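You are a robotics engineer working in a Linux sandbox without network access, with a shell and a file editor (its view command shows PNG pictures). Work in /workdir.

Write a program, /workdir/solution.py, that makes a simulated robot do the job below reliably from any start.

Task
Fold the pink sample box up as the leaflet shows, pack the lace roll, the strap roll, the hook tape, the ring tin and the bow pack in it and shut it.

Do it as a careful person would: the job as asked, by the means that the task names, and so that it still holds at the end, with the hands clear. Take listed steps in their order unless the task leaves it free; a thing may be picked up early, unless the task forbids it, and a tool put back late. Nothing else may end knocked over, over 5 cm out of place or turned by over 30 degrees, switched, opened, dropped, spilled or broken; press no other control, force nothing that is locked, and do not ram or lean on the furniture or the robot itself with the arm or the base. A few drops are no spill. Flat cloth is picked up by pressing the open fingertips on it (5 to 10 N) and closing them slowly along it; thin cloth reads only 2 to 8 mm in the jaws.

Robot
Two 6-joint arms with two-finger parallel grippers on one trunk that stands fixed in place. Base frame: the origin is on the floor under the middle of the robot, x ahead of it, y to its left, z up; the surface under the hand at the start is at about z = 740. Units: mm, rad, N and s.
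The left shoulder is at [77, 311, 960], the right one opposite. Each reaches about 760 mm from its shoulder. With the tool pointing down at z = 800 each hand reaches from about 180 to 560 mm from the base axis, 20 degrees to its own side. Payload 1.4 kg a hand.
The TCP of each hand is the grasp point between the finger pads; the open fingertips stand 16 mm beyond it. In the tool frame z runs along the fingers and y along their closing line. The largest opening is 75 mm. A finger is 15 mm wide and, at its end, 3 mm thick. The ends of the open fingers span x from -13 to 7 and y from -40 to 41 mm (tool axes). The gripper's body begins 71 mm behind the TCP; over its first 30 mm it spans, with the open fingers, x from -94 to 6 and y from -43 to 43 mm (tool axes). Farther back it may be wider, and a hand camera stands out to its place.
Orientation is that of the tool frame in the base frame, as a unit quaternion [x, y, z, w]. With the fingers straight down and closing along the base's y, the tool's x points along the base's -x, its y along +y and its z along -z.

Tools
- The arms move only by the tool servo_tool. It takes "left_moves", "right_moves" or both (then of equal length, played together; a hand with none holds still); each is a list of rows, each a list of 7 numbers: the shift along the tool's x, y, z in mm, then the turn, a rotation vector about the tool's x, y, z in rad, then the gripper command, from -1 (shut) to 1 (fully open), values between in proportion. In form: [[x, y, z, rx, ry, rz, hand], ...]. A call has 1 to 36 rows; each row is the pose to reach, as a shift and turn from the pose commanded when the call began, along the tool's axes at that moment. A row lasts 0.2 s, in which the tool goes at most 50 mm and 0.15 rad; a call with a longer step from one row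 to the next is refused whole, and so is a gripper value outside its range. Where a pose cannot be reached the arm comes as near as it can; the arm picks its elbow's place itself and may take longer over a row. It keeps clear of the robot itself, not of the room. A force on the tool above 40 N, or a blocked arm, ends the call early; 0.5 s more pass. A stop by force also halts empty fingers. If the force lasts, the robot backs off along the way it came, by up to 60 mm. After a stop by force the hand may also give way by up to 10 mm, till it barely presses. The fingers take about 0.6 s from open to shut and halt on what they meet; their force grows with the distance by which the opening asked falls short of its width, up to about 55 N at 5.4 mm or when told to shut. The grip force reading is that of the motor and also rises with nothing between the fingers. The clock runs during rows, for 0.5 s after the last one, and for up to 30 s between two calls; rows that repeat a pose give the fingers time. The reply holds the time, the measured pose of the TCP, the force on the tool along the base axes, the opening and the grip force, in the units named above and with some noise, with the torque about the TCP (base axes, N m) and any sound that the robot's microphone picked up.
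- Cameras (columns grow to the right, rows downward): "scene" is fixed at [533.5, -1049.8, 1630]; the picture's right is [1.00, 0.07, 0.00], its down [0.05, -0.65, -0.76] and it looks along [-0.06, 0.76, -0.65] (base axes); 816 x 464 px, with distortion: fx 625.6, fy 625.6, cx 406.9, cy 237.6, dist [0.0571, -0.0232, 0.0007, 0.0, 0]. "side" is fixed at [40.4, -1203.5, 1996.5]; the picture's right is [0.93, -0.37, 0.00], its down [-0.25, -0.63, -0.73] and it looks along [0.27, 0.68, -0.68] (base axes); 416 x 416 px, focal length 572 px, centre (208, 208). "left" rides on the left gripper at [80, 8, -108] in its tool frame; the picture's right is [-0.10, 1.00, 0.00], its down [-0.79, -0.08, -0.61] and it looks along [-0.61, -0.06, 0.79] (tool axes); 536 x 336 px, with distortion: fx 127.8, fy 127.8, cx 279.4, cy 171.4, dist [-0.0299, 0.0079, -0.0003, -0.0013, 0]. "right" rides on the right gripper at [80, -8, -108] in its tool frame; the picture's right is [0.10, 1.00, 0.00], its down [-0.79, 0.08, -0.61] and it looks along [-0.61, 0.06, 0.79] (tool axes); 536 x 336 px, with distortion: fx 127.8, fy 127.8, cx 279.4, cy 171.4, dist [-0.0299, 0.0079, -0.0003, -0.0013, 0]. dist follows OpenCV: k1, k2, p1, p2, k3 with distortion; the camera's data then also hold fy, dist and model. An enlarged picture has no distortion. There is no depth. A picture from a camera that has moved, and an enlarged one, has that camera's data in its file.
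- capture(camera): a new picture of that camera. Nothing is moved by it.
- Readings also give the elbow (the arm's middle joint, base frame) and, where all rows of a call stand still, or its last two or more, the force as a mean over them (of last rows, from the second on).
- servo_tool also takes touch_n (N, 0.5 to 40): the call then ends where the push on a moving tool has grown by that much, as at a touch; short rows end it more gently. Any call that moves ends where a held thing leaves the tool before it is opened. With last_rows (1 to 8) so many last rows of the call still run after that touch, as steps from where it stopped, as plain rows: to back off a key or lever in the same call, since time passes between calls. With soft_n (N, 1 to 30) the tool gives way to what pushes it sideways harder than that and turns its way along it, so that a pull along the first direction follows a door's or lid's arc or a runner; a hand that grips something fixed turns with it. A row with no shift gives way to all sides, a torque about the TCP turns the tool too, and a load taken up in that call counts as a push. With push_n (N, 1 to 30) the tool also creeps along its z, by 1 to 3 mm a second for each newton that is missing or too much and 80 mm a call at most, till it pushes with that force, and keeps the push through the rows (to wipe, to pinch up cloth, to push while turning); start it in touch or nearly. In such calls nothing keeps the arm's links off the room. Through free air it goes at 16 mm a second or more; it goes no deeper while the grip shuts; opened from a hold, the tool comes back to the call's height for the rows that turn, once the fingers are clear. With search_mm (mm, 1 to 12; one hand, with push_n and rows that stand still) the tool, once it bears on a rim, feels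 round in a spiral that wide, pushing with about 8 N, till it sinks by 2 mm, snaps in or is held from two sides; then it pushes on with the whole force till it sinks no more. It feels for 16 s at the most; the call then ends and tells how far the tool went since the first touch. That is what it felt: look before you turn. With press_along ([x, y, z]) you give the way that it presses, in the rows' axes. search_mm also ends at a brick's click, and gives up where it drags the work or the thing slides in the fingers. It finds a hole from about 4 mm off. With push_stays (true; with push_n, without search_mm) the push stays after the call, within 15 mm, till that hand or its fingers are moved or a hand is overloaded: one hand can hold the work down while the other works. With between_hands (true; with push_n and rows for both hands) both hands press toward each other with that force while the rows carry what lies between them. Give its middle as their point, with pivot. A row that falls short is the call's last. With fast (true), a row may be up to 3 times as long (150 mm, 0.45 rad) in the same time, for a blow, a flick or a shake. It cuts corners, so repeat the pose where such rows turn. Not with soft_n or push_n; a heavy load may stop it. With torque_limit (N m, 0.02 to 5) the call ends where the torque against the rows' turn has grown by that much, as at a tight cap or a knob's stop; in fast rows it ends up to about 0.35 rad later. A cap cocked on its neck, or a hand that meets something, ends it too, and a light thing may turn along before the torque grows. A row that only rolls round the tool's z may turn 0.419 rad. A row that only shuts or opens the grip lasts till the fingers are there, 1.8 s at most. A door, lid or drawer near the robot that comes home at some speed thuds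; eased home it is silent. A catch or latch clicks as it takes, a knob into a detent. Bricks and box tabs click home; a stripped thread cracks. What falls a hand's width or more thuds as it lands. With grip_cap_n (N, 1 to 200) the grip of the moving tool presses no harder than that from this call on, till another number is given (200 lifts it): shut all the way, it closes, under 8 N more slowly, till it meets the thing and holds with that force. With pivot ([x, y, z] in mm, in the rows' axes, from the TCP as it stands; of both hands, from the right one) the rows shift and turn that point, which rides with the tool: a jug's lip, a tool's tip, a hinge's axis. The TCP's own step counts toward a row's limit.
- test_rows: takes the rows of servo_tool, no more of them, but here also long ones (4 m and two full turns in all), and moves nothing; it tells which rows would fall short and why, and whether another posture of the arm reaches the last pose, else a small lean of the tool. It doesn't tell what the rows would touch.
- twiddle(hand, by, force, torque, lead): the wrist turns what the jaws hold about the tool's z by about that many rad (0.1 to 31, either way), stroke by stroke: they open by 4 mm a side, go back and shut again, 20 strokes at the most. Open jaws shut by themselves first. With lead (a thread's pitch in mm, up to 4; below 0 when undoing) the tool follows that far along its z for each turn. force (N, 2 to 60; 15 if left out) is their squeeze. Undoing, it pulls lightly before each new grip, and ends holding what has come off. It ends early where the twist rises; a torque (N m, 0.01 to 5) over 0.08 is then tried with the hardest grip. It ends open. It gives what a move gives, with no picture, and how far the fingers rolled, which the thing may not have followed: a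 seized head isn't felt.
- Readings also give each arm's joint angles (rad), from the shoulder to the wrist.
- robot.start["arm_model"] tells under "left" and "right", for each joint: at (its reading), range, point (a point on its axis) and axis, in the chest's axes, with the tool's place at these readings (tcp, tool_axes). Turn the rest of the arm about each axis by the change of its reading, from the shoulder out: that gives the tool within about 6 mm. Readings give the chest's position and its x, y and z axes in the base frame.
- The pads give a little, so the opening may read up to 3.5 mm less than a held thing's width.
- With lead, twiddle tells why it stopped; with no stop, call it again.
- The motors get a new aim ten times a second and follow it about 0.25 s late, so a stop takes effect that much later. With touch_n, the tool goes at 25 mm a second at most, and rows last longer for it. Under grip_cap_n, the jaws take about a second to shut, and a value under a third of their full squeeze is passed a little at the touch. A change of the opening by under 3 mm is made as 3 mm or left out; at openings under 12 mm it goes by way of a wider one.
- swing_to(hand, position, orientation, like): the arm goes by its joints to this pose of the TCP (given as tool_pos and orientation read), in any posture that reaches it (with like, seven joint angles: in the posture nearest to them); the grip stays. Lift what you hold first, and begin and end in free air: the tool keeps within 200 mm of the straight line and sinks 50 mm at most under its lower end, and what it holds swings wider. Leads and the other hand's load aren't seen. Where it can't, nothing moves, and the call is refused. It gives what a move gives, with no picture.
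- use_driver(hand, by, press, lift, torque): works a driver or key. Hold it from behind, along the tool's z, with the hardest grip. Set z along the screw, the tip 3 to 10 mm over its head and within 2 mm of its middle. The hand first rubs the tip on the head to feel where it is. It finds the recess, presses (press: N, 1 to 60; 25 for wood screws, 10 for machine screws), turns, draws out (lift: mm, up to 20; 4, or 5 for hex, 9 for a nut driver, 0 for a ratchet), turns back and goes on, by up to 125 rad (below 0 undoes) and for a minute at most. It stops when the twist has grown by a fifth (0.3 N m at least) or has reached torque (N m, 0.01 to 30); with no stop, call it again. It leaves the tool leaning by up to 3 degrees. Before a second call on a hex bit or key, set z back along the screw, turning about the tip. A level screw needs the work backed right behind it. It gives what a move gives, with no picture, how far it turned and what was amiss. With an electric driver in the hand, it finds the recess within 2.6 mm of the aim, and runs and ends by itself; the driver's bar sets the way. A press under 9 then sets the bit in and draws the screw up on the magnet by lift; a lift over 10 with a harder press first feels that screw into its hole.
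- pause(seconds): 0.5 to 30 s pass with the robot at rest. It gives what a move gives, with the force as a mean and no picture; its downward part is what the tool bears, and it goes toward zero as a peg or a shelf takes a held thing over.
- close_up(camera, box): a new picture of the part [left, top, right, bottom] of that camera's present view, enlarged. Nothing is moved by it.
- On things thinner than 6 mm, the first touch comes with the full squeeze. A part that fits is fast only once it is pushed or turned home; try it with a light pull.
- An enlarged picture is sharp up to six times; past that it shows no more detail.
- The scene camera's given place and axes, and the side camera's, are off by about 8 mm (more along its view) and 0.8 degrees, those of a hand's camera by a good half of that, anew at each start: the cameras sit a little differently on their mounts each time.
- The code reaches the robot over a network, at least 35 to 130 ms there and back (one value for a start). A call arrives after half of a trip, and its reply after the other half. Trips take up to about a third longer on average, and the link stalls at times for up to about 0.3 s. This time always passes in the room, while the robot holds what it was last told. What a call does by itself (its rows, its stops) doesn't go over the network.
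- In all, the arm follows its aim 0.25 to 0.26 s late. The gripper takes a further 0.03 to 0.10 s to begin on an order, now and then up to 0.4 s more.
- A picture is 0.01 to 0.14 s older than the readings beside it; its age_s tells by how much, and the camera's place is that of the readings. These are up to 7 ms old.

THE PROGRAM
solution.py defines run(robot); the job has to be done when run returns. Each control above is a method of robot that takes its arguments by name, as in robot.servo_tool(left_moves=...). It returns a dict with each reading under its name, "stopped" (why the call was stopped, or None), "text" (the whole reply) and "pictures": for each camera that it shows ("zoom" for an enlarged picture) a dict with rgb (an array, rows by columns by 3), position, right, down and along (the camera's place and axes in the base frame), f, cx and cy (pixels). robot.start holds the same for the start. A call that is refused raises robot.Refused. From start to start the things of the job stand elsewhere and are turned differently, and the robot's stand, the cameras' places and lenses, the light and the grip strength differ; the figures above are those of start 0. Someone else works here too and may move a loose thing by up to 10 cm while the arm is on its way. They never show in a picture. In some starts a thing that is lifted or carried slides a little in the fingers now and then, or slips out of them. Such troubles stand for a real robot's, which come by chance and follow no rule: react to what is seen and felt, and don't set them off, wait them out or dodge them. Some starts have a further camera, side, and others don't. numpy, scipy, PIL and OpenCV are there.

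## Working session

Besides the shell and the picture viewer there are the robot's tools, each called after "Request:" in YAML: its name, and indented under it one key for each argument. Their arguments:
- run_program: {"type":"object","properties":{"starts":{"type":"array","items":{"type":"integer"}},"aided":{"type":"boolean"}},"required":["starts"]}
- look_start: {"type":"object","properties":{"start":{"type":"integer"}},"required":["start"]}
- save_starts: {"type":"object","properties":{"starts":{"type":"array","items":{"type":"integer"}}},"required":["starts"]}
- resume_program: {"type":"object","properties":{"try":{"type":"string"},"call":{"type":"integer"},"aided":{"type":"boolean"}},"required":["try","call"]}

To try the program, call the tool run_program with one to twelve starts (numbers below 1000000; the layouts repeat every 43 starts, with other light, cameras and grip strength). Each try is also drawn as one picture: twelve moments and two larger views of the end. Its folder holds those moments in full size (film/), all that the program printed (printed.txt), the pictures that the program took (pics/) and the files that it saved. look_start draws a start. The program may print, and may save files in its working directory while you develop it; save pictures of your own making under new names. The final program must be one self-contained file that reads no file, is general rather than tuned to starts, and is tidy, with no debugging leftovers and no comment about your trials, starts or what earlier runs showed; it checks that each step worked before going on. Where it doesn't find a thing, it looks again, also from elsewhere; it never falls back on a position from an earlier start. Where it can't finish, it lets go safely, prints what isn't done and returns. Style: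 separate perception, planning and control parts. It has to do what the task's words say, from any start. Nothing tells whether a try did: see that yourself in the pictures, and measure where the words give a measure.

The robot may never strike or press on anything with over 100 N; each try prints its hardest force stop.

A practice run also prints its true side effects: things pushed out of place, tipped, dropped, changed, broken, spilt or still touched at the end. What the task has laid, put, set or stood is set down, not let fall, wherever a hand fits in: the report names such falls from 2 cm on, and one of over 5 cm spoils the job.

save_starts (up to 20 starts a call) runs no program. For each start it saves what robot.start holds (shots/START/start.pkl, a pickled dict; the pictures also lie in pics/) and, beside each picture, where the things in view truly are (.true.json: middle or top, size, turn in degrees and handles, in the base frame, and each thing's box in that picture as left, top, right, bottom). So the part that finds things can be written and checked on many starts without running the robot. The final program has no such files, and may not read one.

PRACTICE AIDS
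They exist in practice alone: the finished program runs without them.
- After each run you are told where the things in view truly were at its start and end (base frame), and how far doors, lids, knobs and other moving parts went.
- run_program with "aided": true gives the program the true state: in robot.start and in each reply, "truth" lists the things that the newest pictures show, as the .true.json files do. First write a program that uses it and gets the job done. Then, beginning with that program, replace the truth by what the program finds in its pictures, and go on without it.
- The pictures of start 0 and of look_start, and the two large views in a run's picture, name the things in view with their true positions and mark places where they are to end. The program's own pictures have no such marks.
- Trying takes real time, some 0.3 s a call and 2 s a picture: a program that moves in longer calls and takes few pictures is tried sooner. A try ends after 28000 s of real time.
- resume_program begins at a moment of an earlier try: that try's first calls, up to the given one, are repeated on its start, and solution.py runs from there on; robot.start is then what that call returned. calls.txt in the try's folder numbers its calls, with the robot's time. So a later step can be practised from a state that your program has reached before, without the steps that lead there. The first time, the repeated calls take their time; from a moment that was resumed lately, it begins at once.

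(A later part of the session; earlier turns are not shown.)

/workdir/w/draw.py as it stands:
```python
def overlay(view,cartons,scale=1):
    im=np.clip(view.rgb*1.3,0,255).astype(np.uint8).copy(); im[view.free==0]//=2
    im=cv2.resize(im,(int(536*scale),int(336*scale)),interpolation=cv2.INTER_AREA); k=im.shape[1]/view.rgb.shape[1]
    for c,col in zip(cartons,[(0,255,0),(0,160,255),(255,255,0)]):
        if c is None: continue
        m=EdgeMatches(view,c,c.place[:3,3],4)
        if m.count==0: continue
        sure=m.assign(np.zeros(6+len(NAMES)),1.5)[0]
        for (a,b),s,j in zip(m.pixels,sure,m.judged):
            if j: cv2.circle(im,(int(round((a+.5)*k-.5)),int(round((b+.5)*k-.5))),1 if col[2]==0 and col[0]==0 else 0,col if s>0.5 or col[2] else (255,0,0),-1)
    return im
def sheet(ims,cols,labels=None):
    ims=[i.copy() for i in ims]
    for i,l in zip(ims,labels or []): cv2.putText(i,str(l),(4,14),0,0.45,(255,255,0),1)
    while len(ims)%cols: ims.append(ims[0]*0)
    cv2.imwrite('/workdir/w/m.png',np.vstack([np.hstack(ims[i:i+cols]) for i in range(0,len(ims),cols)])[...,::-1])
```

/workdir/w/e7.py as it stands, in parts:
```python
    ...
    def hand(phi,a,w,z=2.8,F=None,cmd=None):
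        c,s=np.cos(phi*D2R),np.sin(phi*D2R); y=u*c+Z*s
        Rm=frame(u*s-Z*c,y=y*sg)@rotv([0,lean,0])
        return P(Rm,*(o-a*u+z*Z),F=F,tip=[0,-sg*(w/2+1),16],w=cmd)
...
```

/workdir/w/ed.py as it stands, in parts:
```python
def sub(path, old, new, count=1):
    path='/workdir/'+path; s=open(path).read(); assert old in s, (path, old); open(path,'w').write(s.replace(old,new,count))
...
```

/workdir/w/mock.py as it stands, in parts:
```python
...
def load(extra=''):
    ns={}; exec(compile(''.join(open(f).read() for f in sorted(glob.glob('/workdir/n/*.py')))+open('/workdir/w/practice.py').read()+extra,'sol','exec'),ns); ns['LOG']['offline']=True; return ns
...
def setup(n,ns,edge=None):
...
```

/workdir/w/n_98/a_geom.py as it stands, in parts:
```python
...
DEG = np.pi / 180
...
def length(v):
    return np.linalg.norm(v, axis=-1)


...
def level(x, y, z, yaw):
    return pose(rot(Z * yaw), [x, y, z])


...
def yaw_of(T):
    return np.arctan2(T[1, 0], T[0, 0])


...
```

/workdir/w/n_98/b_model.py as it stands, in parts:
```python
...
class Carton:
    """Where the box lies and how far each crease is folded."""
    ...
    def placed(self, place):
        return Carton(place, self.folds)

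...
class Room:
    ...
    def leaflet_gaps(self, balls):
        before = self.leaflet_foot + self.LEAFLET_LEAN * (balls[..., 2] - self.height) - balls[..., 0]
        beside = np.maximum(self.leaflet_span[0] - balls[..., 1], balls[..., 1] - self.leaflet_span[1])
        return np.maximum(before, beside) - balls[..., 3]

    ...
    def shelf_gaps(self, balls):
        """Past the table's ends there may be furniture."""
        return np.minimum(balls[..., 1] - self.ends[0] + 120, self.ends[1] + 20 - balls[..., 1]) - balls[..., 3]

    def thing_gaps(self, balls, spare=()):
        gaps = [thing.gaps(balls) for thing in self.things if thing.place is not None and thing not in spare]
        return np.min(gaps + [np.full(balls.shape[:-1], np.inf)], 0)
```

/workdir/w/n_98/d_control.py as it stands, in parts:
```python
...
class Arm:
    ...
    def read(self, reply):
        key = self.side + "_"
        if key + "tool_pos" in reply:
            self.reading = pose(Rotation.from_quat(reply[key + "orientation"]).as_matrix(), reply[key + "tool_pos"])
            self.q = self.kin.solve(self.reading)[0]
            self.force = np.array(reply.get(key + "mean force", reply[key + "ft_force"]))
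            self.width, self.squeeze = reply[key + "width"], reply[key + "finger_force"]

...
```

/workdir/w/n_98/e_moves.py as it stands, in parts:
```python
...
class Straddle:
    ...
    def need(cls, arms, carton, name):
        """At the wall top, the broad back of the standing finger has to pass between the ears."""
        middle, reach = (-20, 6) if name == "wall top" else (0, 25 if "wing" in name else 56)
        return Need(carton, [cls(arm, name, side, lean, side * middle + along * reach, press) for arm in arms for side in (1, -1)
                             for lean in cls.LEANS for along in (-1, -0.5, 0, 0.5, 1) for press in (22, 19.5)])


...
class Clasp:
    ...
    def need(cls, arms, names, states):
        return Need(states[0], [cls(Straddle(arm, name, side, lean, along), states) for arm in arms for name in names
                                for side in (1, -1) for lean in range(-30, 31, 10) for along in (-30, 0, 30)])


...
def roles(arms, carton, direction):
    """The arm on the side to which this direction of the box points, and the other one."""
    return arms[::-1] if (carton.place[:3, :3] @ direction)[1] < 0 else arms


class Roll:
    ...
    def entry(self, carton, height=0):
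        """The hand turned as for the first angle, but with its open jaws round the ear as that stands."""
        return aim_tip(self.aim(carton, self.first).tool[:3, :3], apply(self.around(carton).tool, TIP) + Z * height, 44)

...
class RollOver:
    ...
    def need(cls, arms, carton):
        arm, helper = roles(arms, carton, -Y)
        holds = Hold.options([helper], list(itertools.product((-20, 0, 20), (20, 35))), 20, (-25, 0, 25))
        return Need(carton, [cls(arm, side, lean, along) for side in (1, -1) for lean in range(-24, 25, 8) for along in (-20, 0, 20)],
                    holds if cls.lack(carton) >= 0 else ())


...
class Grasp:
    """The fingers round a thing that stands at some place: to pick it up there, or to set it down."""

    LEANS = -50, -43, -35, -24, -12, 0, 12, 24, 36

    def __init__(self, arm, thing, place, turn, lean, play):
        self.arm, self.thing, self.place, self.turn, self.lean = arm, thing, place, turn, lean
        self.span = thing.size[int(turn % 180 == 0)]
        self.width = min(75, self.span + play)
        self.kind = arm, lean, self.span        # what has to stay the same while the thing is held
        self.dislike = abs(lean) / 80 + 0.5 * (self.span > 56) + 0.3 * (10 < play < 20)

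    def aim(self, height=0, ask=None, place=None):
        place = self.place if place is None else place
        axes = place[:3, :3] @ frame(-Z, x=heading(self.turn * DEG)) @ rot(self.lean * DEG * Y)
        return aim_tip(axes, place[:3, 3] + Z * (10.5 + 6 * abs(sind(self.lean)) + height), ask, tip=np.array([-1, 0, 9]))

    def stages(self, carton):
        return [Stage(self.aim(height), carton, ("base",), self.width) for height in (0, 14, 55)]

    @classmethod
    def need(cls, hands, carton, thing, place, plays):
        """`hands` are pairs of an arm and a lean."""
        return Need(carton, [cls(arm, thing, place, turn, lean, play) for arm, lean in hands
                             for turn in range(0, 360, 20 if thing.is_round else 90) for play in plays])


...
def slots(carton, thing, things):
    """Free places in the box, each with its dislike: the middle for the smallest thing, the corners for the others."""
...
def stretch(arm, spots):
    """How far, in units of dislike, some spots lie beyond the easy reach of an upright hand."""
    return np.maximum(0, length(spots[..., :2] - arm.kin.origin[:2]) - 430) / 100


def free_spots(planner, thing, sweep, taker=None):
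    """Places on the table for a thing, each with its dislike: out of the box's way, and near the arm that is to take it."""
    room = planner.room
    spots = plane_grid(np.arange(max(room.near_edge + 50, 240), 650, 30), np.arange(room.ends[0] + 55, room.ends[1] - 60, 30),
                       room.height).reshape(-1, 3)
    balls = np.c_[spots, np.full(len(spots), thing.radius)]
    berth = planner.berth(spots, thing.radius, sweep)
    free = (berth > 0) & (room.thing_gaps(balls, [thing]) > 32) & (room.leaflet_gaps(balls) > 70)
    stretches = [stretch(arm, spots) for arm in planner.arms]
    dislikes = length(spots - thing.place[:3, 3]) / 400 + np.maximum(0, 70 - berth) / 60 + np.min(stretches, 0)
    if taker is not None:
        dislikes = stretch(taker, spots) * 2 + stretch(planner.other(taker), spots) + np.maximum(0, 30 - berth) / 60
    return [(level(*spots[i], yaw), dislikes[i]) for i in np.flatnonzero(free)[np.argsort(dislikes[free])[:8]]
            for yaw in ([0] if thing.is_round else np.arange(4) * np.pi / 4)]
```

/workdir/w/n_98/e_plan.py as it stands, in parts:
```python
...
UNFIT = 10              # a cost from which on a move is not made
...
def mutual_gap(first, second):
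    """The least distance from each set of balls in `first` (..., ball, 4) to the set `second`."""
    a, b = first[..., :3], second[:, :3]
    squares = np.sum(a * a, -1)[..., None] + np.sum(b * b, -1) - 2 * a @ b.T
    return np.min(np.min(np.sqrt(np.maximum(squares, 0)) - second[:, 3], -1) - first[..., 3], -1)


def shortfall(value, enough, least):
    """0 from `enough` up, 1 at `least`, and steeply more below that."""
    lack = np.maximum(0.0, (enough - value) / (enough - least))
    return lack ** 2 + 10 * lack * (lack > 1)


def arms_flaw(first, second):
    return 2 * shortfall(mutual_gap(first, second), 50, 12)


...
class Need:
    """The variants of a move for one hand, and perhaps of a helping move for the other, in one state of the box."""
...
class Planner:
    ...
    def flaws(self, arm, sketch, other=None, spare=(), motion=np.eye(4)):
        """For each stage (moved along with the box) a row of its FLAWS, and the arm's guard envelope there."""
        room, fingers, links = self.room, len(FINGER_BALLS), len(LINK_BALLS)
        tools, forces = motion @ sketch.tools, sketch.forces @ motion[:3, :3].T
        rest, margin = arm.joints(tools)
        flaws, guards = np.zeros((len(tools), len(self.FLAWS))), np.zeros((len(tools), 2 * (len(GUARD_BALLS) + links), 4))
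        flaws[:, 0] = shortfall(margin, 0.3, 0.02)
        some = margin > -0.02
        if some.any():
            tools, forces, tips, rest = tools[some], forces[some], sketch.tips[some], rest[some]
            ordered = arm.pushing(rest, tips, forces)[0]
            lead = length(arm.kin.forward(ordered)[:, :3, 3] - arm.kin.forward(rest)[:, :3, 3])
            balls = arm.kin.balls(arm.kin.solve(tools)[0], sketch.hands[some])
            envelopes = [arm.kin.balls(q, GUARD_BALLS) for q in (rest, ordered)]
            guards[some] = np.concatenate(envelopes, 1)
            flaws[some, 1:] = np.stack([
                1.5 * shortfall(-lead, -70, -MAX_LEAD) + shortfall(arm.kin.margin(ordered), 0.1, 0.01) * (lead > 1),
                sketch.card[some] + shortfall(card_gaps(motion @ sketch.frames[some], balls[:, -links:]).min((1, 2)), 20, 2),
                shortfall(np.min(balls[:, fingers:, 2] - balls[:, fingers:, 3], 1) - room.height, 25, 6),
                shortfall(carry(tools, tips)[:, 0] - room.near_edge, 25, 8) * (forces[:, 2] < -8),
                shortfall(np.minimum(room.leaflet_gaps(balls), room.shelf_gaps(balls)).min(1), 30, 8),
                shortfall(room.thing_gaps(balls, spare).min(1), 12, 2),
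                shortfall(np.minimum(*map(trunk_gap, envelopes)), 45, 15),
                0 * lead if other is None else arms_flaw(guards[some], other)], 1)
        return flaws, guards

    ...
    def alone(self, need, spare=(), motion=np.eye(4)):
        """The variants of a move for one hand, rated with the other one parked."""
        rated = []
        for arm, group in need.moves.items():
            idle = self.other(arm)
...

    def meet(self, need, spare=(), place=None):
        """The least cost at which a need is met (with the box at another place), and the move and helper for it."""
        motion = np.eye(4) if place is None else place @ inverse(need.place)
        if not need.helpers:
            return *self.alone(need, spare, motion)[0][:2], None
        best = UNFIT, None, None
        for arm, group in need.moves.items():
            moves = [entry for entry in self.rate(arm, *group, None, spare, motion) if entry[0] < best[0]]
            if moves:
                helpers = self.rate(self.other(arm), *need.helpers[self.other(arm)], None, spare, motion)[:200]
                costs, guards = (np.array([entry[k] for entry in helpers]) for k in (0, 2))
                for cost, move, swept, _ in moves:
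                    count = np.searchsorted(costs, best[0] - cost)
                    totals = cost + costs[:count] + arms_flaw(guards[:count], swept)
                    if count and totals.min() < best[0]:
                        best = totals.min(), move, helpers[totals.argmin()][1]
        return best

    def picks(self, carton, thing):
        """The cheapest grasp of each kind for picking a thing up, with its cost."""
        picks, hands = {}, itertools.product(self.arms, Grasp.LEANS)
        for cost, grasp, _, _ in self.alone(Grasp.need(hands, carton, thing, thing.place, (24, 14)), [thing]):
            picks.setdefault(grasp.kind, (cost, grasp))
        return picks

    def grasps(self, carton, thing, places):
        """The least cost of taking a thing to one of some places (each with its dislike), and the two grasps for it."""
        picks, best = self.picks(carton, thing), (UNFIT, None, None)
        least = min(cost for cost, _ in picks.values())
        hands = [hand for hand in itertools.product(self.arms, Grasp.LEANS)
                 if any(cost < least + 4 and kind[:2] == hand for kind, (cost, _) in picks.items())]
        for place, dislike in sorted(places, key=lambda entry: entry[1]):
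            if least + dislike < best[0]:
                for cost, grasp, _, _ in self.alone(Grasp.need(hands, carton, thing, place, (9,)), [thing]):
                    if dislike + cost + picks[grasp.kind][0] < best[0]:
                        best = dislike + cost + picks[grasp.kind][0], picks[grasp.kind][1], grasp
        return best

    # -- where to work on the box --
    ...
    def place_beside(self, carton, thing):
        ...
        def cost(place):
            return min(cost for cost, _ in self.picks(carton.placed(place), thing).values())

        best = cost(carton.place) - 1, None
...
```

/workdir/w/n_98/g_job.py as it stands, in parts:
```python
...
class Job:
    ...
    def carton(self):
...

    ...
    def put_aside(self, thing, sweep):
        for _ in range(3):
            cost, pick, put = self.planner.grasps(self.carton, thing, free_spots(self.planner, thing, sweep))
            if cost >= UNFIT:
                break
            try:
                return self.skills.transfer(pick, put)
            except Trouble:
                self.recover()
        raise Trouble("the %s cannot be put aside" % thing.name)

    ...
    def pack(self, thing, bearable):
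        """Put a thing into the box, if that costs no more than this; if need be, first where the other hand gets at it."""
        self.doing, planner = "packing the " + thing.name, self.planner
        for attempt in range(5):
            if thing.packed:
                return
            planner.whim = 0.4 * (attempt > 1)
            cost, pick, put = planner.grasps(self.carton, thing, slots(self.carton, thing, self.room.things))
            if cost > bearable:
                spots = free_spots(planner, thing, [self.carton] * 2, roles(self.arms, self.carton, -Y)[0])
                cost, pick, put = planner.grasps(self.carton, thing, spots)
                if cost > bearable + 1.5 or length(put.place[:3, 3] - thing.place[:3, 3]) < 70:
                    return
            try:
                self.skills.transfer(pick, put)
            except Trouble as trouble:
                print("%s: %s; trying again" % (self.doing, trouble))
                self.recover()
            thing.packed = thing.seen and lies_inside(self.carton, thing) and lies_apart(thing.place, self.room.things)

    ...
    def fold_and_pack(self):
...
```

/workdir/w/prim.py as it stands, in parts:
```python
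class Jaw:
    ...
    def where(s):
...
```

```bash
cd /workdir; cat > w/e1.py <<'E'
exec(open('/workdir/w/ed.py').read())
P='/workdir/n/e_plan.py'; M='/workdir/n/e_moves.py'; J='/workdir/n/g_job.py'
sub(P,'''def shortfall(value, enough, least):
    """0 from `enough` up, 1 at `least`, and steeply more below that."""
    lack = np.maximum(0.0, (enough - value) / (enough - least))
    return lack ** 2 + 10 * lack * (lack > 1)
''','''def shortfall(value, enough, least, pinch=0):
    """0 from `enough` up, 1 at `least`, dear for so much less as will do at a pinch, and steeply more below that."""
    lack = np.maximum(0.0, (enough - value) / (enough - least))
    return lack ** 2 + np.where(value < least - pinch, 10 * lack, 2.0 * (lack > 1))
''')
sub(P,"shortfall(mutual_gap(first, second), 50, 12)","shortfall(mutual_gap(first, second), 50, 12, 7)")
sub(P,"room.shelf_gaps(balls)).min(1), 30, 8),","room.shelf_gaps(balls)).min(1), 30, 8, 4),")
sub(P,"shortfall(np.minimum(*map(trunk_gap, envelopes)), 45, 15),","shortfall(np.minimum(*map(trunk_gap, envelopes)), 45, 15, 5),")
sub(P,'''None, spare, motion)[:200]
                costs, guards = (np.array([entry[k] for entry in helpers]) for k in (0, 2))
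                for cost, move, swept, _ in moves:
                    count = np.searchsorted(costs, best[0] - cost)
                    totals = cost + costs[:count] + arms_flaw(guards[:count], swept)
                    if count and totals.min() < best[0]:
                        best = totals.min(), move, helpers[totals.argmin()][1]
''','''None, spare, motion)
                costs, guards = (np.array([entry[k] for entry in helpers]) for k in (0, 2))
                for cost, move, swept, _ in moves:
                    left = np.flatnonzero(cost + costs < best[0])
                    for stride in (5, 3, 1):        # a few of the balls are enough to rule most helpers out
                        totals = cost + costs[left] + arms_flaw(guards[left, ::stride], swept[::stride])
                        left, totals = left[totals < best[0]], totals[totals < best[0]]
                    if len(left):
                        best = totals.min(), move, helpers[left[totals.argmin()]][1]
''')
sub(P,'''    def picks(self, carton, thing):
        """The cheapest grasp of each kind for picking a thing up, with its cost."""
        picks, hands = {}, itertools.product(self.arms, Grasp.LEANS)
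        for cost, grasp, _, _ in self.alone(Grasp.need(hands, carton, thing, thing.place, (24, 14)), [thing]):
            picks.setdefault(grasp.kind, (cost, grasp))
        return picks

    def grasps(self, carton, thing, places):
        """The least cost of taking a thing to one of some places (each with its dislike), and the two grasps for it."""
        picks, best = self.picks(carton, thing), (UNFIT, None, None)
        least = min(cost for cost, _ in picks.values())
        hands = [hand for hand in itertools.product(self.arms, Grasp.LEANS)
                 if any(cost < least + 4 and kind[:2] == hand for kind, (cost, _) in picks.items())]
        for place, dislike in sorted(places, key=lambda entry: entry[1]):
            if least + dislike < best[0]:
                for cost, grasp, _, _ in self.alone(Grasp.need(hands, carton, thing, place, (9,)), [thing]):
                    if dislike + cost + picks[grasp.kind][0] < best[0]:
                        best = dislike + cost + picks[grasp.kind][0], picks[grasp.kind][1], grasp
        return best
''','''    # -- taking things from place to place --

    def holds(self, carton, thing, place, plays, kinds=None, skews=(0,)):
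        """The cheapest fit grasp of each kind (or of some kinds) on a thing at a place, with its cost."""
        hands = [hand for hand in itertools.product(self.arms, Grasp.LEANS) if kinds is None or any(kind[:2] == hand for kind in kinds)]
        found = {}
        for cost, grasp, _, _ in self.alone(Grasp.need(hands, carton, thing, place, plays, skews), [thing]):
            if cost < UNFIT and (kinds is None or grasp.kind in kinds):
                found.setdefault(grasp.kind, (cost, grasp))
        return found

    def grasps(self, carton, thing, places, skews=(0,)):
        """The least cost of taking a thing to one of some places (each with its dislike), and the two grasps for it."""
        picks, best = self.holds(carton, thing, thing.place, Grasp.PICKING, skews=skews), (UNFIT, None, None)
        for place, dislike in sorted(places, key=lambda entry: entry[1]):
            kinds = [kind for kind, (cost, _) in picks.items() if dislike + cost < best[0]]
            for kind, (cost, grasp) in self.holds(carton, thing, place, Grasp.SETTING, kinds).items():
                if dislike + cost + picks[kind][0] < best[0]:
                    best = dislike + cost + picks[kind][0], picks[kind][1], grasp
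        return best

    def relay(self, carton, thing, direct):
        """Grasps to a place on the table from which packing costs less than directly, or that is nearer to the packing hand."""
        puts, places, taker = {}, [], roles(self.arms, carton, -Y)[0]
        for slot, dislike in slots(carton, thing, self.room.things):
            for kind, (cost, _) in self.holds(carton, thing, slot, Grasp.SETTING).items():
                puts[kind] = min(puts.get(kind, UNFIT), dislike + cost)
        for place, dislike in free_spots(self, thing, [carton] * 2, 40, taker):
            picks = self.holds(carton, thing, place, Grasp.PICKING[:1], puts)
            onward = min([cost + puts[kind] for kind, (cost, _) in picks.items()], default=UNFIT)
            if onward < direct - 1 or stretch(taker, place[:3, 3]) < stretch(taker, thing.place[:3, 3]) - 0.7:
                places.append((place, dislike / 2 + np.clip(onward - 1, 0, 3.5)))
        return self.grasps(carton, thing, places, Grasp.SKEWS)
''')
sub(P,'''            return min(cost for cost, _ in self.picks(carton.placed(place), thing).values())
''','''            picks = self.holds(carton.placed(place), thing, thing.place, Grasp.PICKING)
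            return min([cost for cost, _ in picks.values()], default=UNFIT)
''')
sub(M,"    LEANS = -50, -43, -35, -24, -12, 0, 12, 24, 36\n\n    def __init__(self, arm, thing, place, turn, lean, play):\n        self.arm, self.thing, self.place, self.turn, self.lean = arm, thing, place, turn, lean",
"""    LEANS = -47, -43, -35, -24, -12, 0, 12, 24, 36
    PICKING, SETTING = (24, 14), (9,)       # by how much the jaws stand wider than the thing
    SKEWS = 0, -10, 10                      # a block may be taken askew if it is only to be put on the table

    def __init__(self, arm, thing, place, turn, lean, play, skew):
        self.arm, self.thing, self.place, self.turn, self.lean = arm, thing, place, turn + skew, lean""")
sub(M,"0.3 * (10 < play < 20)\n","0.3 * (10 < play < 20) + 0.8 * bool(skew)\n")
sub(M,'''    def need(cls, hands, carton, thing, place, plays):
        """`hands` are pairs of an arm and a lean."""
        return Need(carton, [cls(arm, thing, place, turn, lean, play) for arm, lean in hands
                             for turn in range(0, 360, 20 if thing.is_round else 90) for play in plays])
''','''    def need(cls, hands, carton, thing, place, plays, skews):
        """`hands` are pairs of an arm and a lean."""
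        return Need(carton, [cls(arm, thing, place, turn, lean, play, skew) for arm, lean in hands
                             for turn in range(0, 360, 20 if thing.is_round else 90) for play in plays
                             for skew in ([0] if thing.is_round else skews)])
''')
sub(M,"def free_spots(planner, thing, sweep, taker=None):","def free_spots(planner, thing, sweep, count, taker=None):")
sub(M,"np.argsort(dislikes[free])[:8]]","np.argsort(dislikes[free])[:count]]")
sub(M,"(20, 35))), 20, (-25, 0, 25))","(20, 35))), 20, (-25, -12, 0, 12, 25))")
sub(J,"free_spots(self.planner, thing, sweep))","free_spots(self.planner, thing, sweep, 30), Grasp.SKEWS)")
sub(J,'''                spots = free_spots(planner, thing, [self.carton] * 2, roles(self.arms, self.carton, -Y)[0])
                cost, pick, put = planner.grasps(self.carton, thing, spots)
                if cost > bearable + 1.5 or length(put.place[:3, 3] - thing.place[:3, 3]) < 70:
''','''                cost, pick, put = planner.relay(self.carton, thing, cost)
                if cost > bearable + 1.5:
''')
E
python3 w/e1.py; cat w/practice.py | head -150
```

```text
# ---- practice scaffolding (logging only) ----
import pickle, time, base64, zlib, traceback
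np.set_printoptions(precision=1, suppress=True, linewidth=200)
def short(k): return ''.join(w[0] for w in k.split()) if ' ' in k else k
ARMKEYS = 'adrift mount offsets flex eye cast bias commanded wanted passed play load opening goal reading q width'.split()
def state_of(job):
    e = job.eyes; r = job.room
    return copy.deepcopy(dict(arms=[{**{k: getattr(a, k) for k in ARMKEYS if hasattr(a, k)}, 'aim_': vars(a.aim)} for a in job.arms],
        cams=[{k: v for k, v in vars(e.cameras[a]).items() if k != 'arm'} for a in job.arms],
        carton=e.carton and (e.carton.place, e.carton.folds), spreads=e.spreads, outcomes=e.outcomes, clicks=job.rig.clicks,
        room={k: v for k, v in vars(r).items() if k not in ('things', 'rivals')}, things=[(t.place, t.packed) for t in r.things], n=LOG['n'], time=LOG['time'], gauge=LOG['gauge']))
def restore(job, s):
    e = job.eyes; s = copy.deepcopy(s)
    for a, d, c in zip(job.arms, s['arms'], s['cams']):
        aim = d.pop('aim_'); vars(a).update(d); a.aim = Aim(None); vars(a.aim).update(aim); vars(e.cameras[a]).update(c, arm=a)
    e.carton = s['carton'] and Carton(*s['carton']); e.spreads, e.outcomes, job.rig.clicks = s['spreads'], s['outcomes'], s['clicks']
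    vars(job.room).update(s['room']); LOG['gauge'] = s.get('gauge', np.eye(4))
    for t, (p, k) in zip(job.room.things, s['things']): t.place, t.packed, t.seen = p, k, p is not None
LOG = dict(moves=[], n=0, truth={}, fresh=[], shots=[], states={}, job=None, time=0, old={}, gauge=np.eye(4))
def say(*a):
    if LOG.get('offline') or a[0] in ('FINISHED', 'FAILED'): print('%d/%ds' % (LOG['n'], LOG['time']), *a, flush=True)
    if not LOG.get('offline'): print('%d/%ds' % (LOG['n'], LOG['time']), *a, file=open('log.txt', 'a'), flush=True)
def flush():
    if LOG.get('offline'): return
    pickle.dump(dict(shots=LOG['shots'], states=LOG['states'], kin=[vars(a.kin) for a in LOG['job'].arms]), open('log.pkl', 'wb'))
def true_carton():
    T = LOG['truth']; b = T.get('pink sample box')
    return b and Carton(LOG['gauge'] @ level(*b['centre'][:2], 740, b['yaw'] * DEG), {k: t['now'] for k, t in T.items() if 'now' in t})
def wrap(cls, name):
    def deco(f):
        old = getattr(cls, name); setattr(cls, name, lambda *a, **k: f(old, *a, **k))
    return deco
@wrap(Rig, 'call')
def _(old, self, name, **k):
    r = old(self, name, **k); LOG['n'] += 1; LOG['time'] = r.get('time_s', LOG['time'])
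    if name == 'close_up':
        LOG['reply'] = r; LOG['fresh'] = [t['name'].replace('pink sample box ', '') for t in r.get('truth', [])]
        for t in r.get('truth', []): LOG['truth'][t['name'].replace('pink sample box ', '')] = t
    else:
        extra = [l for l in r['text'].split('\n') if not l.startswith(('left_', 'right_', 'time_s', 'chest', 'stops so', 'left joints', 'right joints'))]
        if extra: say('NOTE', extra)
    return r
@wrap(Eyes, 'shoot')
def _(old, self, arm, points=None, box=None):
    v = old(self, arm, points, box)
    if not LOG.get('offline'):
        p = dict(LOG['reply']['pictures']['zoom']); p['rgb'] = cv2.imencode('.png', p['rgb'])[1]
        LOG['shots'].append(dict(n=LOG['n'], side=arm.side, picture=p, state=state_of(LOG['job']), truth=dict(LOG['truth']), fresh=LOG['fresh'], doing=LOG['job'].doing))
        v.shot = LOG['shots'][-1]
    return v
def errors(c):
    t = true_carton()
    if not t: return ''
    bad = ' '.join('%s:%+.0f' % (short(k), c.folds[k] - t.folds[k]) for k in NAMES if k in LOG['fresh'] and abs(c.folds[k] - t.folds[k]) > 1.6)
    return 'err %s %.1f %s' % (c.place[:3, 3] - t.place[:3, 3], wrapped(yaw_of(c.place) - yaw_of(t.place)) / DEG, bad)
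@wrap(Eyes, 'track')
def _(old, self, view, drift):
    t0 = time.process_time(); ok = old(self, view, drift); f = self.fit; c = f.carton
    if hasattr(view, 'shot'): view.shot['drift'] = drift
    ch = ' '.join('%s=%.0f' % (short(k), v) for k, v in c.folds.items() if abs(v - LOG['old'].get(k, 0)) > 2.5)
    if ok: LOG['old'] = {k: v if abs(v - LOG['old'].get(k, 0)) > 2.5 else LOG['old'].get(k, 0) for k, v in c.folds.items()}
    say(' see', view.arm.side[0], '' if ok else 'BAD', '%.2f/%d/%.2f' % (f.share, f.support.sum(), f.stray), '(%d %d %d)' % (*c.place[:2, 3], yaw_of(c.place) / DEG), ch, '|', errors(c), '%.1fs' % (time.process_time() - t0))
    return ok
@wrap(Eyes, 'sight_blank')
def _(old, self, view):
    ok = old(self, view)
    if hasattr(view, 'shot'): view.shot['blank'] = True
    if ok and true_carton(): LOG['gauge'] = self.carton.place @ inverse(true_carton().place) @ LOG['gauge']
    say(' blank', view.arm.side[0], ok, ('miss %.1f' % self.calibration.miss[-1], len(self.calibration.sightings), len(self.calibration.places), str(self.carton.place[:3, 3])) if ok else '')
    return ok
def thing_error(t):
    T = LOG['truth'].get(t.name)
    if t.place is None or not T: return '%s -' % t.name
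    return '%s %s%s%s' % (t.name.split()[0], t.place[:2, 3] - apply(LOG['gauge'], T['centre'])[:2], '' if t.is_round else ' %.0f' % ((yaw_of(t.place) / DEG - T['yaw'] + 90) % 180 - 90), ' TILT %s' % T['tilt'] if T['tilt'] else '')
@wrap(Eyes, 'find_things')
def _(old, self, views, reach=None):
    things = [t for t in self.room.things if not t.seen]; m = old(self, views, reach); say(' things', '; '.join(thing_error(t) + ' %.2f' % t.score for t in things)); return m
@wrap(Eyes, 'find_room')
def _(old, self, views):
    ok = old(self, views); r = self.room; say(' room', ok, r.near_edge, np.array(r.ends), r.leaflet_foot, np.array(r.leaflet_span), [a.cast.round(2).tolist() for a in self.rig.arms]); return ok
@wrap(Eyes, 'spot')
def _(old, self, view, thing, reach=None):
    s, p = old(self, view, thing, reach)
    if reach and reach < 50:
        t = copy.copy(thing); t.place = p; say(' spot %.2f' % s, thing_error(t), 'moved', p[:2, 3] - thing.place[:2, 3])
        if hasattr(view, 'shot'): view.shot['spot'] = thing.name, reach
    return s, p
def describe(m):
    d = dict(vars(m)); d = {**(vars(d['grip']) if 'grip' in d else {}), **d}
    return '%s(%s %s)' % (type(m).__name__, m.arm.side[0], ' '.join('%s=%s' % (k, d[k]) for k in ('name', 'side', 'lean', 'along', 'spot', 'turn', 'tilt', 'first', 'follow') if k in d))
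for _name in 'raise_panel crease bend_back draw drag fold_ear lock_front crease_lid stand_lid shut_lid transfer'.split():
    @wrap(Skills, _name)
    def _(old, self, *a, _name=_name):
        say('>>', _name, ' '.join(describe(m) if hasattr(m, 'arm') else str(m) for m in a), 'cost %.1f' % LOG.get('cost', -1),
            *((a[0].place[:2, 3].round(), '->', a[1].place[:2, 3].round(), apply(inverse(self.carton.place), a[1].place[:3, 3])[:2].round()) if _name == 'transfer' else ()))
        try: return old(self, *a)
        except Trouble as t:
            say('TROUBLE', str(t)[:100]); [say('      ', m[2]) for m in LOG['moves'][-3:]]; raise
        finally: flush()
@wrap(Planner, 'meet')
def _(old, self, *a):
    r = old(self, *a); LOG['cost'] = r[0]; return r
@wrap(Planner, 'grasps')
def _(old, self, *a):
    r = old(self, *a); LOG['cost'] = r[0]; return r
@wrap(Planner, 'best_place')
def _(old, self, carton, *a):
    t0 = time.process_time(); cost = LOG.get('cost', -1); p, things = old(self, carton, *a)
    say('best_place from cost %.1f:' % cost, None if p is None else 'stay' if p is carton.place else (p[:2, 3], round(yaw_of(p) / DEG)), [t.name for t in things or []], '%.0fs' % (time.process_time() - t0)); return p, things
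@wrap(Planner, 'route')
def _(old, self, arm, *a):
    way, cost = old(self, arm, *a)
    if cost > 2.5: say('route', arm.side, 'cost %.1f' % cost)
    return way, cost
@wrap(Skills, 'stroke')
def _(old, self, grip, dip, squeeze, peak):
    n = LOG['n']; r = old(self, grip, dip, squeeze, peak)
    say('  stroke dip %d sq %.0f peak %.0f' % (dip, squeeze, peak), r, ' '.join(w for k, w, _ in LOG['moves'] if k > n and not w.startswith('7') ), 'true %.0f' % grip.rest(true_carton()) if true_carton() else '')
    return r
@wrap(Rig, 'move')
def _(old, self, paths, **k):
    try: return old(self, paths, **k)
    finally:
        for a in paths:
            P = inverse(LOG['job'].skills.carton.place)
            LOG['moves'] = LOG['moves'][-15:] + [(LOG['n'], '%.1f/%.0f' % (a.width, a.squeeze), '%d %s tip %s aim %s F %s ask %.0f w %.1f/%.0f' % (
                LOG['n'], a.side[0], apply(P @ a.true(), a.aim.tip).round(), apply(P @ a.aim.tool, a.aim.tip).round(), (P[:3, :3] @ a.force).round(), a.opening, a.width, a.squeeze))]
def mark(job):
    LOG['states'][LOG['n']] = state_of(job); say('== state:', job.doing)
@wrap(Job, 'arrange')
def _(old, self, *a):
    mark(self); return old(self, *a)
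@wrap(Job, 'pack')
def _(old, self, thing, *a):
    if not thing.packed: self.doing = thing.name + str(a); mark(self)
    return old(self, thing, *a)
class Stop(Exception): pass
RESUME = []
def main(job): job.run()
def run(robot):
    if RESUME:
        s = min((pickle.loads(zlib.decompress(base64.b64decode(r))) for r in RESUME), key=lambda s: sum(length(a['reading'][:3, 3] - robot.start[k + '_tool_pos']) for a, k in zip(s['arms'], SIDES)) + 5 * abs(s.get('time', 0) - robot.start['time_s']) * ('time' in s)); LOG['n'] = s['n']
        Camera.__init__, keep = lambda *a: None, Camera.__init__
        robot.start.setdefault('pictures', {}).update({k: robot.start['pictures'].get(k) for k in SIDES})
        job = Job(robot); Camera.__init__ = keep; restore(job, s); job.survey = lambda: None
        for a in job.arms: a.read(robot.start)
    else:
        job = Job(robot)
    LOG['job'] = jobTraceback (most recent call last):
  File "/workdir/w/e1.py", line 3, in <module>
    sub(P,'''def shortfall(value, enough, least):
    ~~~^^^^^^^^^^^^^^^^^^^^^^^^^^^^^^^^^^^^^^^^^^
        """0 from `enough` up, 1 at `least`, and steeply more below that."""
        ^^^^^^^^^^^^^^^^^^^^^^^^^^^^^^^^^^^^^^^^^^^^^^^^^^^^^^^^^^^^^^^^^^^^
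    ...<5 lines>...
        return lack ** 2 + np.where(value < least - pinch, 10 * lack, 2.0 * (lack > 1))
        ^^^^^^^^^^^^^^^^^^^^^^^^^^^^^^^^^^^^^^^^^^^^^^^^^^^^^^^^^^^^^^^^^^^^^^^^^^^^^^^
    ''')
    ^^^^
  File "<string>", line 2, in sub
FileNotFoundError: [Errno 2] No such file or directory: '/workdir//workdir/n/e_plan.py'
```

```bash
cd /workdir; cat w/mock.py; cat w/mocks.sh; cat w/rooms.json | head -c 600; ls w/*.py | tr '\n' ' '
```

```text
"""Kinematic mock: eyes are stubbed, folds take the expected result. mock.py start"""
import sys,pickle,json,numpy as np,glob,time
from scipy.spatial.transform import Rotation as Rot
def load(extra=''):
    ns={}; exec(compile(''.join(open(f).read() for f in sorted(glob.glob('/workdir/n/*.py')))+open('/workdir/w/practice.py').read()+extra,'sol','exec'),ns); ns['LOG']['offline']=True; return ns
def truth(n):
    th={}
    for f in glob.glob('/workdir/shots/%d/pics/*.true.json'%n):
        for t in json.load(open(f))['things']: th[t['name']]=t
    return th
class Mock:
    class Refused(Exception): pass
    def __init__(s,n):
        s.start=pickle.load(open('/workdir/shots/%d/start.pkl'%n,'rb')); s.r={k:v for k,v in s.start.items() if k not in('pictures','arm_model','truth')}; s.r['time_s']=0; s.shut=3
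    def servo_tool(s,**k):
        for side in ('left','right'):
            rows=k.get(side+'_moves')
            if not rows: continue
            assert len(rows)<=36; a=np.array([[0]*7]+rows); assert abs(a[:,6]).max()<=1
            assert np.linalg.norm(np.diff(a[:,:3],axis=0),axis=1).max()<=50,'step'
            assert (Rot.from_rotvec(a[:-1,3:6]).inv()*Rot.from_rotvec(a[1:,3:6])).magnitude().max()<=0.15,'turn'
            R=Rot.from_quat(s.r[side+'_orientation']); r=rows[-1]
            s.r[side+'_tool_pos']=list(np.array(s.r[side+'_tool_pos'])+R.apply(r[:3])); R=R*Rot.from_rotvec(r[3:6]); s.r[side+'_orientation']=list(R.as_quat())
            s.r[side+'_width']=max((r[6]+1)*37.5,s.shut); n=len(rows)
        s.r['time_s']+=0.2*n+0.7
        return dict(s.r,stopped=None,text='time_s')
    def pause(s,seconds): s.r['time_s']+=seconds; return dict(s.r,stopped=None,text='time_s')
def setup(n,ns,edge=None):
    m=Mock(n); job=ns['Job'](m); ns['LOG']['job']=job; th=truth(n); b=th['pink sample box']; level=ns['level']; e=job.eyes
    e.carton=ns['Carton'](level(*b['centre'][:2],740,b['yaw']*np.pi/180))
    for t in job.room.things: t.place=level(*th[t.name]['centre'][:2],740,th[t.name]['yaw']*np.pi/180)
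    try: vars(job.room).update(json.load(open('/workdir/w/rooms.json'))[str(n)])
    except Exception: job.room.near_edge=edge or 260; job.room.leaflet_foot=job.room.near_edge+400; job.room.leaflet_span=(-150,250); job.room.ends=(-520,640)
    def look(arm,drift=3):
        e.carton=e.carton.folded(e.outcomes[0]); e.outcomes=[{}]; e.room.rivals=[]; ns['LOG']['looks']=ns['LOG'].get('looks',0)+1; return e.carton
    job.skills.look=look; job.skills.refind=lambda a,t,r:setattr(t,"seen",True); job.take_stock=lambda:None
    old=job.skills.transfer
    def transfer(pick,put):
        m.shut=pick.span; old(pick,put); m.shut=3
    job.skills.transfer=transfer
    old2=job.skills.lock_front
    def lock(*a):
        m.shut=10; old2(*a); m.shut=3; job.rig.clicks=2
    job.skills.lock_front=lock
    return m,job
if __name__=='__main__':
    ns=load(); m,job=setup(int(sys.argv[1]),ns); t=time.time()
    try: job.fold_and_pack()
    finally: pickle.dump(ns['LOG']['states'],open('/workdir/w/mocks/%s.pkl'%sys.argv[1],'wb'))
    print('cpu',time.time()-t,'calls',ns['LOG']['n'],'looks',ns['LOG']['looks'])
#!/bin/bash
cd /workdir; export OMP_NUM_THREADS=1
echo "$@" | tr ' ' '\n' | xargs -P 2 -I{} sh -c 'timeout 900 python3 w/mock.py {} > w/mocks/{}.txt 2>&1'
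{"1": {"near_edge": 219.67810355710844, "ends": [-465.0, 727.5], "leaflet_foot": 613.6781035571084, "leaflet_span": [-111.0, 303.0]}, "3": {"near_edge": 215.02806329179555, "ends": [-630.0, 565.0], "leaflet_foot": 609.0280632917955, "leaflet_span": [-342.0, 78.0]}, "5": {"near_edge": 315.87706061998813, "ends": [-570.0, 622.5], "leaflet_foot": 727.8770606199881, "leaflet_span": [-153.0, 264.0]}, "8": {"near_edge": 264.91069533738346, "ends": [-475.0, 715.0], "leaflet_foot": 664.9106953373835, "leaflet_span": [-93.0, 327.0]}, "19": {"near_edge": 306.8972721540405, "ends": [-520.0, 675.0], "leafw/base.py w/cam.py w/cam0.py w/col.py w/draw.py w/e1.py w/e10.py w/e11.py w/e12.py w/e2.py w/e3.py w/e4.py w/e5.py w/e6.py w/e7.py w/e75.py w/e76.py w/e77.py w/e78.py w/e79.py w/e8.py w/e80.py w/e81.py w/e82.py w/e83.py w/e84.py w/e85.py w/e9.py w/e96.py w/e97.py w/ed.py w/fit0.py w/from_lock.py w/hist.py w/lg.py w/lids.py w/maps.py w/maps2.py w/mk.py w/mock.py w/mont.py w/o1.py w/o2.py w/o3.py w/o4.py w/o5.py w/o6.py w/o7.py w/o8.py w/o9.py w/ov.py w/peeps.py w/practice.py w/prim.py w/q1.py w/q2.py w/q3.py w/q4.py w/q5.py w/q6.py w/rp.py w/sh.py w/snap.py w/sol_058.py w/t1.py w/t2.py w/t3.py w/t4.py w/t5.py w/t6.py w/t7.py w/t8.py w/t9.py w/tabs.py w/tc.py w/tk.py w/v.py w/verbose.py w/x1.py w/x2.py w/x3.py w/y1.py w/y2.py w/z1.py w/z10.py w/z2.py w/z3.py w/z4.py w/z5.py w/z6.py w/z7.py w/z8.py w/z9.py 
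```

```bash
cd /workdir; sed -i "s#'/workdir/n/#'n/#g" w/e1.py; python3 w/e1.py; cat > w/q7.py <<'E'
exec(open('/workdir/w/rp.py').read())
import json
np.set_printoptions(precision=0,suppress=True,linewidth=200)
out={}
for s in range(32):
    for d in sorted(glob.glob('/workdir/runs/0[89]*_start%d'%s))[::-1]:
        try: st=pickle.load(open(d+'/log.pkl','rb'))['states']
        except Exception: continue
        if st and min(st)<140:
            x=st[min(st)]; r=x['room']; p=x['carton'][0]
            out[s]=dict(room={k:np.array(v,float).tolist() for k,v in r.items()},box=[*p[:2,3],yaw_of(p)],things=[[*t[0][:2,3],yaw_of(t[0])] for t in x['things']])
            print(s,'edge %d foot %d'%(r['near_edge'],r['leaflet_foot']),np.array(r['leaflet_span']),np.array(r['ends']),'box',p[:2,3],round(yaw_of(p)/DEG),*[t[0][:2,3] for t in x['things']],round(yaw_of(x['things'][-1][0])/DEG))
            break
json.dump(out,open('/workdir/w/layouts.json','w'))
E
OMP_NUM_THREADS=1 timeout 500 python3 w/q7.py
```

```text
0 edge 314 foot 690 [-108  309] [-562.  630.] box [465.  82.] -166 [457. 356.] [601. 310.] [ 704. -262.] [ 558. -309.] [ 543. -393.] 116
1 edge 221 foot 611 [-117  303] [-468.  725.] box [428. 112.] 152 [297. 454.] [446. 482.] [ 545. -106.] [ 573. -190.] [ 366. -259.] 64
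2 edge 221 foot 621 [-225  186] [-570.  622.] box [385.  -4.] 44 [468. 336.] [262. 362.] [ 455. -405.] [ 481. -256.] [ 357. -283.] 118
3 edge 212 foot 608 [-342   75] [-628.  565.] box [452.  10.] -175 [400. 258.] [294. 206.] [ 234. -222.] [ 306. -345.] [ 463. -457.] 134
4 edge 264 foot 626 [-135  282] [-525.  668.] box [444. 148.] -177 [397. 405.] [497. 434.] [ 478. -227.] [ 348. -228.] [ 616. -210.] 164
5 edge 315 foot 727 [-153  261] [-570.  622.] box [464. 101.] 164 [640. 377.] [496. 394.] [ 455. -451.] [ 446. -288.] [ 560. -246.] 118
6 edge 257 foot 631 [-324   93] [-630.  560.] box [412.  67.] 147 [522. 390.] [331. 319.] [ 591. -406.] [ 370. -376.] [ 499. -469.] 144
7 edge 219 foot 585 [-204  213] [-532.  660.] box [430.  43.] -178 [446. 454.] [579. 330.] [ 338. -392.] [ 648. -292.] [ 286. -306.] 74
8 edge 265 foot 665 [-90 324] [-475.  715.] box [428. 171.] 18 [672. 434.] [510. 505.] [ 333. -210.] [ 361. -132.] [ 407. -315.] 176
9 edge 219 foot 619 [-228  186] [-635.  558.] box [404. -35.] -158 [536. 252.] [638. 348.] [ 318. -469.] [ 559. -402.] [ 331. -363.] 152
10 edge 223 foot 613 [-165  252] [-482.  712.] box [400. 142.] -166 [374. 560.] [465. 454.] [ 286. -180.] [ 299. -262.] [ 410. -244.] 134
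11 edge 180 foot 561 [-171  243] [-528.  665.] box [325. 133.] -157 [351. 392.] [212. 346.] [ 198. -192.] [ 248. -364.] [ 289. -243.] 148
12 edge 235 foot 625 [-201  216] [-532.  662.] box [443. 120.] -176 [356. 482.] [433. 356.] [ 381. -326.] [ 314. -206.] [ 546. -245.] 8
13 edge 266 foot 672 [  0 435] [-478.  715.] box [439.  67.] 146 [527. 326.] [472. 476.] [ 479. -188.] [ 440. -298.] [ 597. -148.] 104
14 edge 305 foot 641 [-30 393] [-482.  712.] box [480.  57.] 21 [576. 448.] [455. 568.] [ 343. -160.] [ 484. -235.] [ 609. -163.] 42
15 edge 223 foot 591 [-84 336] [-530.  665.] box [423.  38.] -164 [514. 375.] [424. 333.] [ 354. -398.] [ 589. -344.] [ 284. -283.] 108
16 edge 257 foot 623 [-183  228] [-522.  672.] box [428. 113.] -172 [395. 354.] [670. 406.] [ 452. -284.] [ 557. -309.] [ 312. -398.] 170
17 edge 261 foot 645 [-126  291] [-528.  665.] box [397. 156.] 177 [613. 360.] [366. 474.] [ 534. -200.] [ 621. -326.] [ 439. -277.] 174
18 edge 269 foot 643 [-171  246] [-575.  615.] box [401.   9.] 172 [479. 276.] [406. 453.] [ 364. -375.] [ 575. -266.] [ 442. -394.] 68
19 edge 306 foot 694 [-93 321] [-520.  672.] box [500. 135.] 150 [385. 377.] [644. 405.] [ 523. -224.] [ 365. -246.] [ 644. -243.] 122
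20 edge 217 foot 625 [-78 339] [-482.  710.] box [455. 191.] -177 [401. 500.] [617. 494.] [ 353. -196.] [ 423. -282.] [ 618. -224.] 130
21 edge 180 foot 549 [-66 387] [-428.  760.] box [279. 184.] -175 [249. 450.] [464. 368.] [ 293. -238.] [ 448. -137.] [ 206. -218.] 142
22 edge 308 foot 696 [ -3 417] [-422.  772.] box [471. 236.] 157 [462. 502.] [547. 518.] [ 431. -190.] [587. -98.] [ 559. -247.] 58
23 edge 271 foot 629 [-192  219] [-480.  715.] box [458. 204.] -174 [371. 508.] [576. 429.] [ 368. -221.] [ 624. -262.] [ 481. -203.] 120
24 edge 219 foot 585 [-180  234] [-568.  622.] box [384.  -3.] 153 [307. 326.] [510. 248.] [ 380. -410.] [ 518. -328.] [ 562. -237.] 174
25 edge 180 foot 576 [-186  231] [-570.  622.] box [345.  58.] -170 [282. 324.] [442. 286.] [ 327. -445.] [ 540. -320.] [ 261. -326.] 60
26 edge 278 foot 640 [-285  135] [-632.  560.] box [422. -51.] 159 [430. 230.] [617. 208.] [ 435. -396.] [ 532. -334.] [ 697. -337.] 10
27 edge 269 foot 667 [-162  255] [-518.  675.] box [413. 134.] 148 [324. 384.] [473. 512.] [ 549. -346.] [ 347. -273.] [ 513. -144.] 56
28 edge 228 foot 604 [-105  312] [-520.  672.] box [409. 137.] -170 [395. 488.] [557. 404.] [ 321. -217.] [ 625. -204.] [ 484. -240.] 74
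29 edge 302 foot 698 [-186  228] [-575.  620.] box [497.  62.] 180 [545. 372.] [414. 343.] [ 332. -234.] [ 415. -322.] [ 528. -417.] 46
30 edge 216 foot 606 [-18 447] [-420.  772.] box [423. 210.] 166 [550. 464.] [462. 640.] [ 319. -159.] [ 418. -184.] [ 523. -162.] 174
31 edge 273 foot 663 [-225  192] [-572.  620.] box [445.  66.] -171 [575. 344.] [389. 322.] [ 316. -272.] [ 409. -322.] [ 533. -315.] -2
```

```bash
cd /workdir; cat > w/stress.py <<'E'
"""stress.py N : kinematic mock on a logged layout (N<43) or a random one (N>=100)"""
import sys,json,time,pickle,numpy as np
sys.path.insert(0,'/workdir/w'); import mock
n=int(sys.argv[1]); ns=mock.load(); m,job=mock.setup(0,ns); level,Carton,room=ns['level'],ns['Carton'],job.room
if n<100:
    L=json.load(open('/workdir/w/layouts.json'))[str(n)]; vars(room).update(L['room']); room.height=740.
    job.eyes.carton=Carton(level(*L['box'][:2],740,L['box'][2]))
    for t,p in zip(room.things,L['things']): t.place=level(*p[:2],740,p[2])
else:
    r=np.random.default_rng(n); yc=r.choice([-35,25,70,120,175],p=[.15,.2,.3,.25,.1]); edge=r.choice([175,220,265,310],p=[.12,.35,.33,.2])
    room.near_edge=max(180,edge); room.ends=(yc-597,yc+597); room.leaflet_foot=edge+r.uniform(345,412); lc=yc+r.uniform(-110,100); room.leaflet_span=(lc-210,lc+210)
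    while True:
        c=Carton(level(edge+r.uniform(110,235),yc+r.uniform(-70,85),740,np.radians(r.uniform(145,203) if r.random()<.85 else r.uniform(-20,44))))
        pts=ns['edge_points'](c)
        if room.leaflet_gaps(np.pad(pts,((0,0),(0,1)))).min()>5: break
    job.eyes.carton=c
    for t in room.things: t.place=None
    for i,t in enumerate(room.things):
        while True:
            p=level(edge+r.uniform(25,420),yc+(r.uniform(200,460) if i<2 else -r.uniform(220,470)),740,r.uniform(0,np.pi)); b=np.r_[p[:3,3],t.radius][None]
            if ns['card_gaps'](c.frames,b).min()>15 and room.leaflet_gaps(b).min()>15 and room.thing_gaps(b).min()>25 and p[0,3]<710: t.place=p; break
print('edge',room.near_edge,'foot %d'%room.leaflet_foot,np.round(room.leaflet_span),'box',job.carton.place[:2,3].round(),round(np.degrees(ns['yaw_of'](job.carton.place))),*[t.place[:2,3].round() for t in room.things])
t=time.time()
try: job.fold_and_pack(); print('OK',end=' ')
except ns['Trouble'] as e: print('FAIL',job.doing,e,end=' ')
finally: pickle.dump(ns['LOG']['states'],open('/workdir/w/mocks/%d.pkl'%n,'wb'))
print('cpu %d'%(time.time()-t),'calls',ns['LOG']['n'])
E
cat > w/stress.sh <<'E'
#!/bin/bash
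cd /workdir; export OMP_NUM_THREADS=1
echo "$@" | tr ' ' '\n' | xargs -P 2 -I{} sh -c 'nice timeout 1200 python3 w/stress.py {} > w/mocks/{}.txt 2>&1'
E
(bash w/stress.sh 21 26 20 >/dev/null 2>&1 &) ; grep -n "blocked" -B6 -A4 runs/098_start25/log.txt | cut -c1-220 | head -60
```

```text
128-571/1027s  see r  1.01/269/0.00 (376 2 179)  |  1.3s
129-571/1027s == state: bending up the left lid wing
130-571/1027s >> raise_panel Straddle(r name=left lid wing side=-1 lean=6 along=0) 55 128 cost 1.3
131-574/1034s  see r  0.97/139/0.00 (376 0 179) ls=84 |  0.7s
132-584/1050s  see r  1.01/132/0.00 (379 0 179)  |  0.3s
133-584/1050s   stroke dip 3 sq 19 peak 128 None 63.7/17 32.0/0 
134:590/1063s NOTE ['stopped in row 16 (right hand): the arm was blocked (hand on something outside); the commanded pose is now the measured one']
135:590/1063s TROUBLE a move fell short: stopped in row 16 (right hand): the arm was blocked (hand on something outside); 
136-590/1063s        588 r tip [-73. 216.   6.] aim [-71. 216.   3.] F [ 4.  1. 26.] ask 75 w 74.2/0
137-590/1063s        589 r tip [-80. 216.   6.] aim [-71. 216.   3.] F [-0.  0. 23.] ask 21 w 52.8/13
138-590/1063s        590 r tip [-102.  219.   13.] aim [-102.  219.   13.] F [1. 1. 1.] ask 21 w 20.5/0
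139-604/1083s  see l  0.96/151/0.00 (377 1 178) ls=91 |  1.8s
--
143-619/1105s  things lace roll - 0.78; strap roll - 0.77; hook tape - 0.81; ring tin - 0.44; bow pack - 0.87
144-619/1105s == state: bending up the left lid wing
145-619/1105s >> raise_panel Straddle(r name=left lid wing side=-1 lean=6 along=-25) 55 128 cost 0.9
146-623/1114s  see r  0.97/155/0.00 (374 5 178) ls=88 |  0.3s
147-633/1131s  see r  1.01/143/0.00 (377 5 179)  |  0.3s
148-633/1131s   stroke dip 3 sq 19 peak 128 reached 61.7/18 21.1/0 
149:640/1144s NOTE ['stopped in row 15 (right hand): the arm was blocked (hand on something outside); the commanded pose is now the measured one']
150:640/1144s TROUBLE a move fell short: stopped in row 15 (right hand): the arm was blocked (hand on something outside); 
151-640/1144s        638 r tip [-73. 190.   5.] aim [-71. 191.   3.] F [ 5. -0. 26.] ask 75 w 74.6/0
152-640/1144s        639 r tip [-79. 189.   6.] aim [-71. 191.   3.] F [-0.  0. 23.] ask 21 w 54.8/14
153-640/1144s        640 r tip [-105.  194.   14.] aim [-105.  194.   14.] F [-1.  1.  0.] ask 21 w 21.8/0
154-654/1165s  see l  0.96/149/0.00 (380 6 178) ls=91 |  1.8s
```

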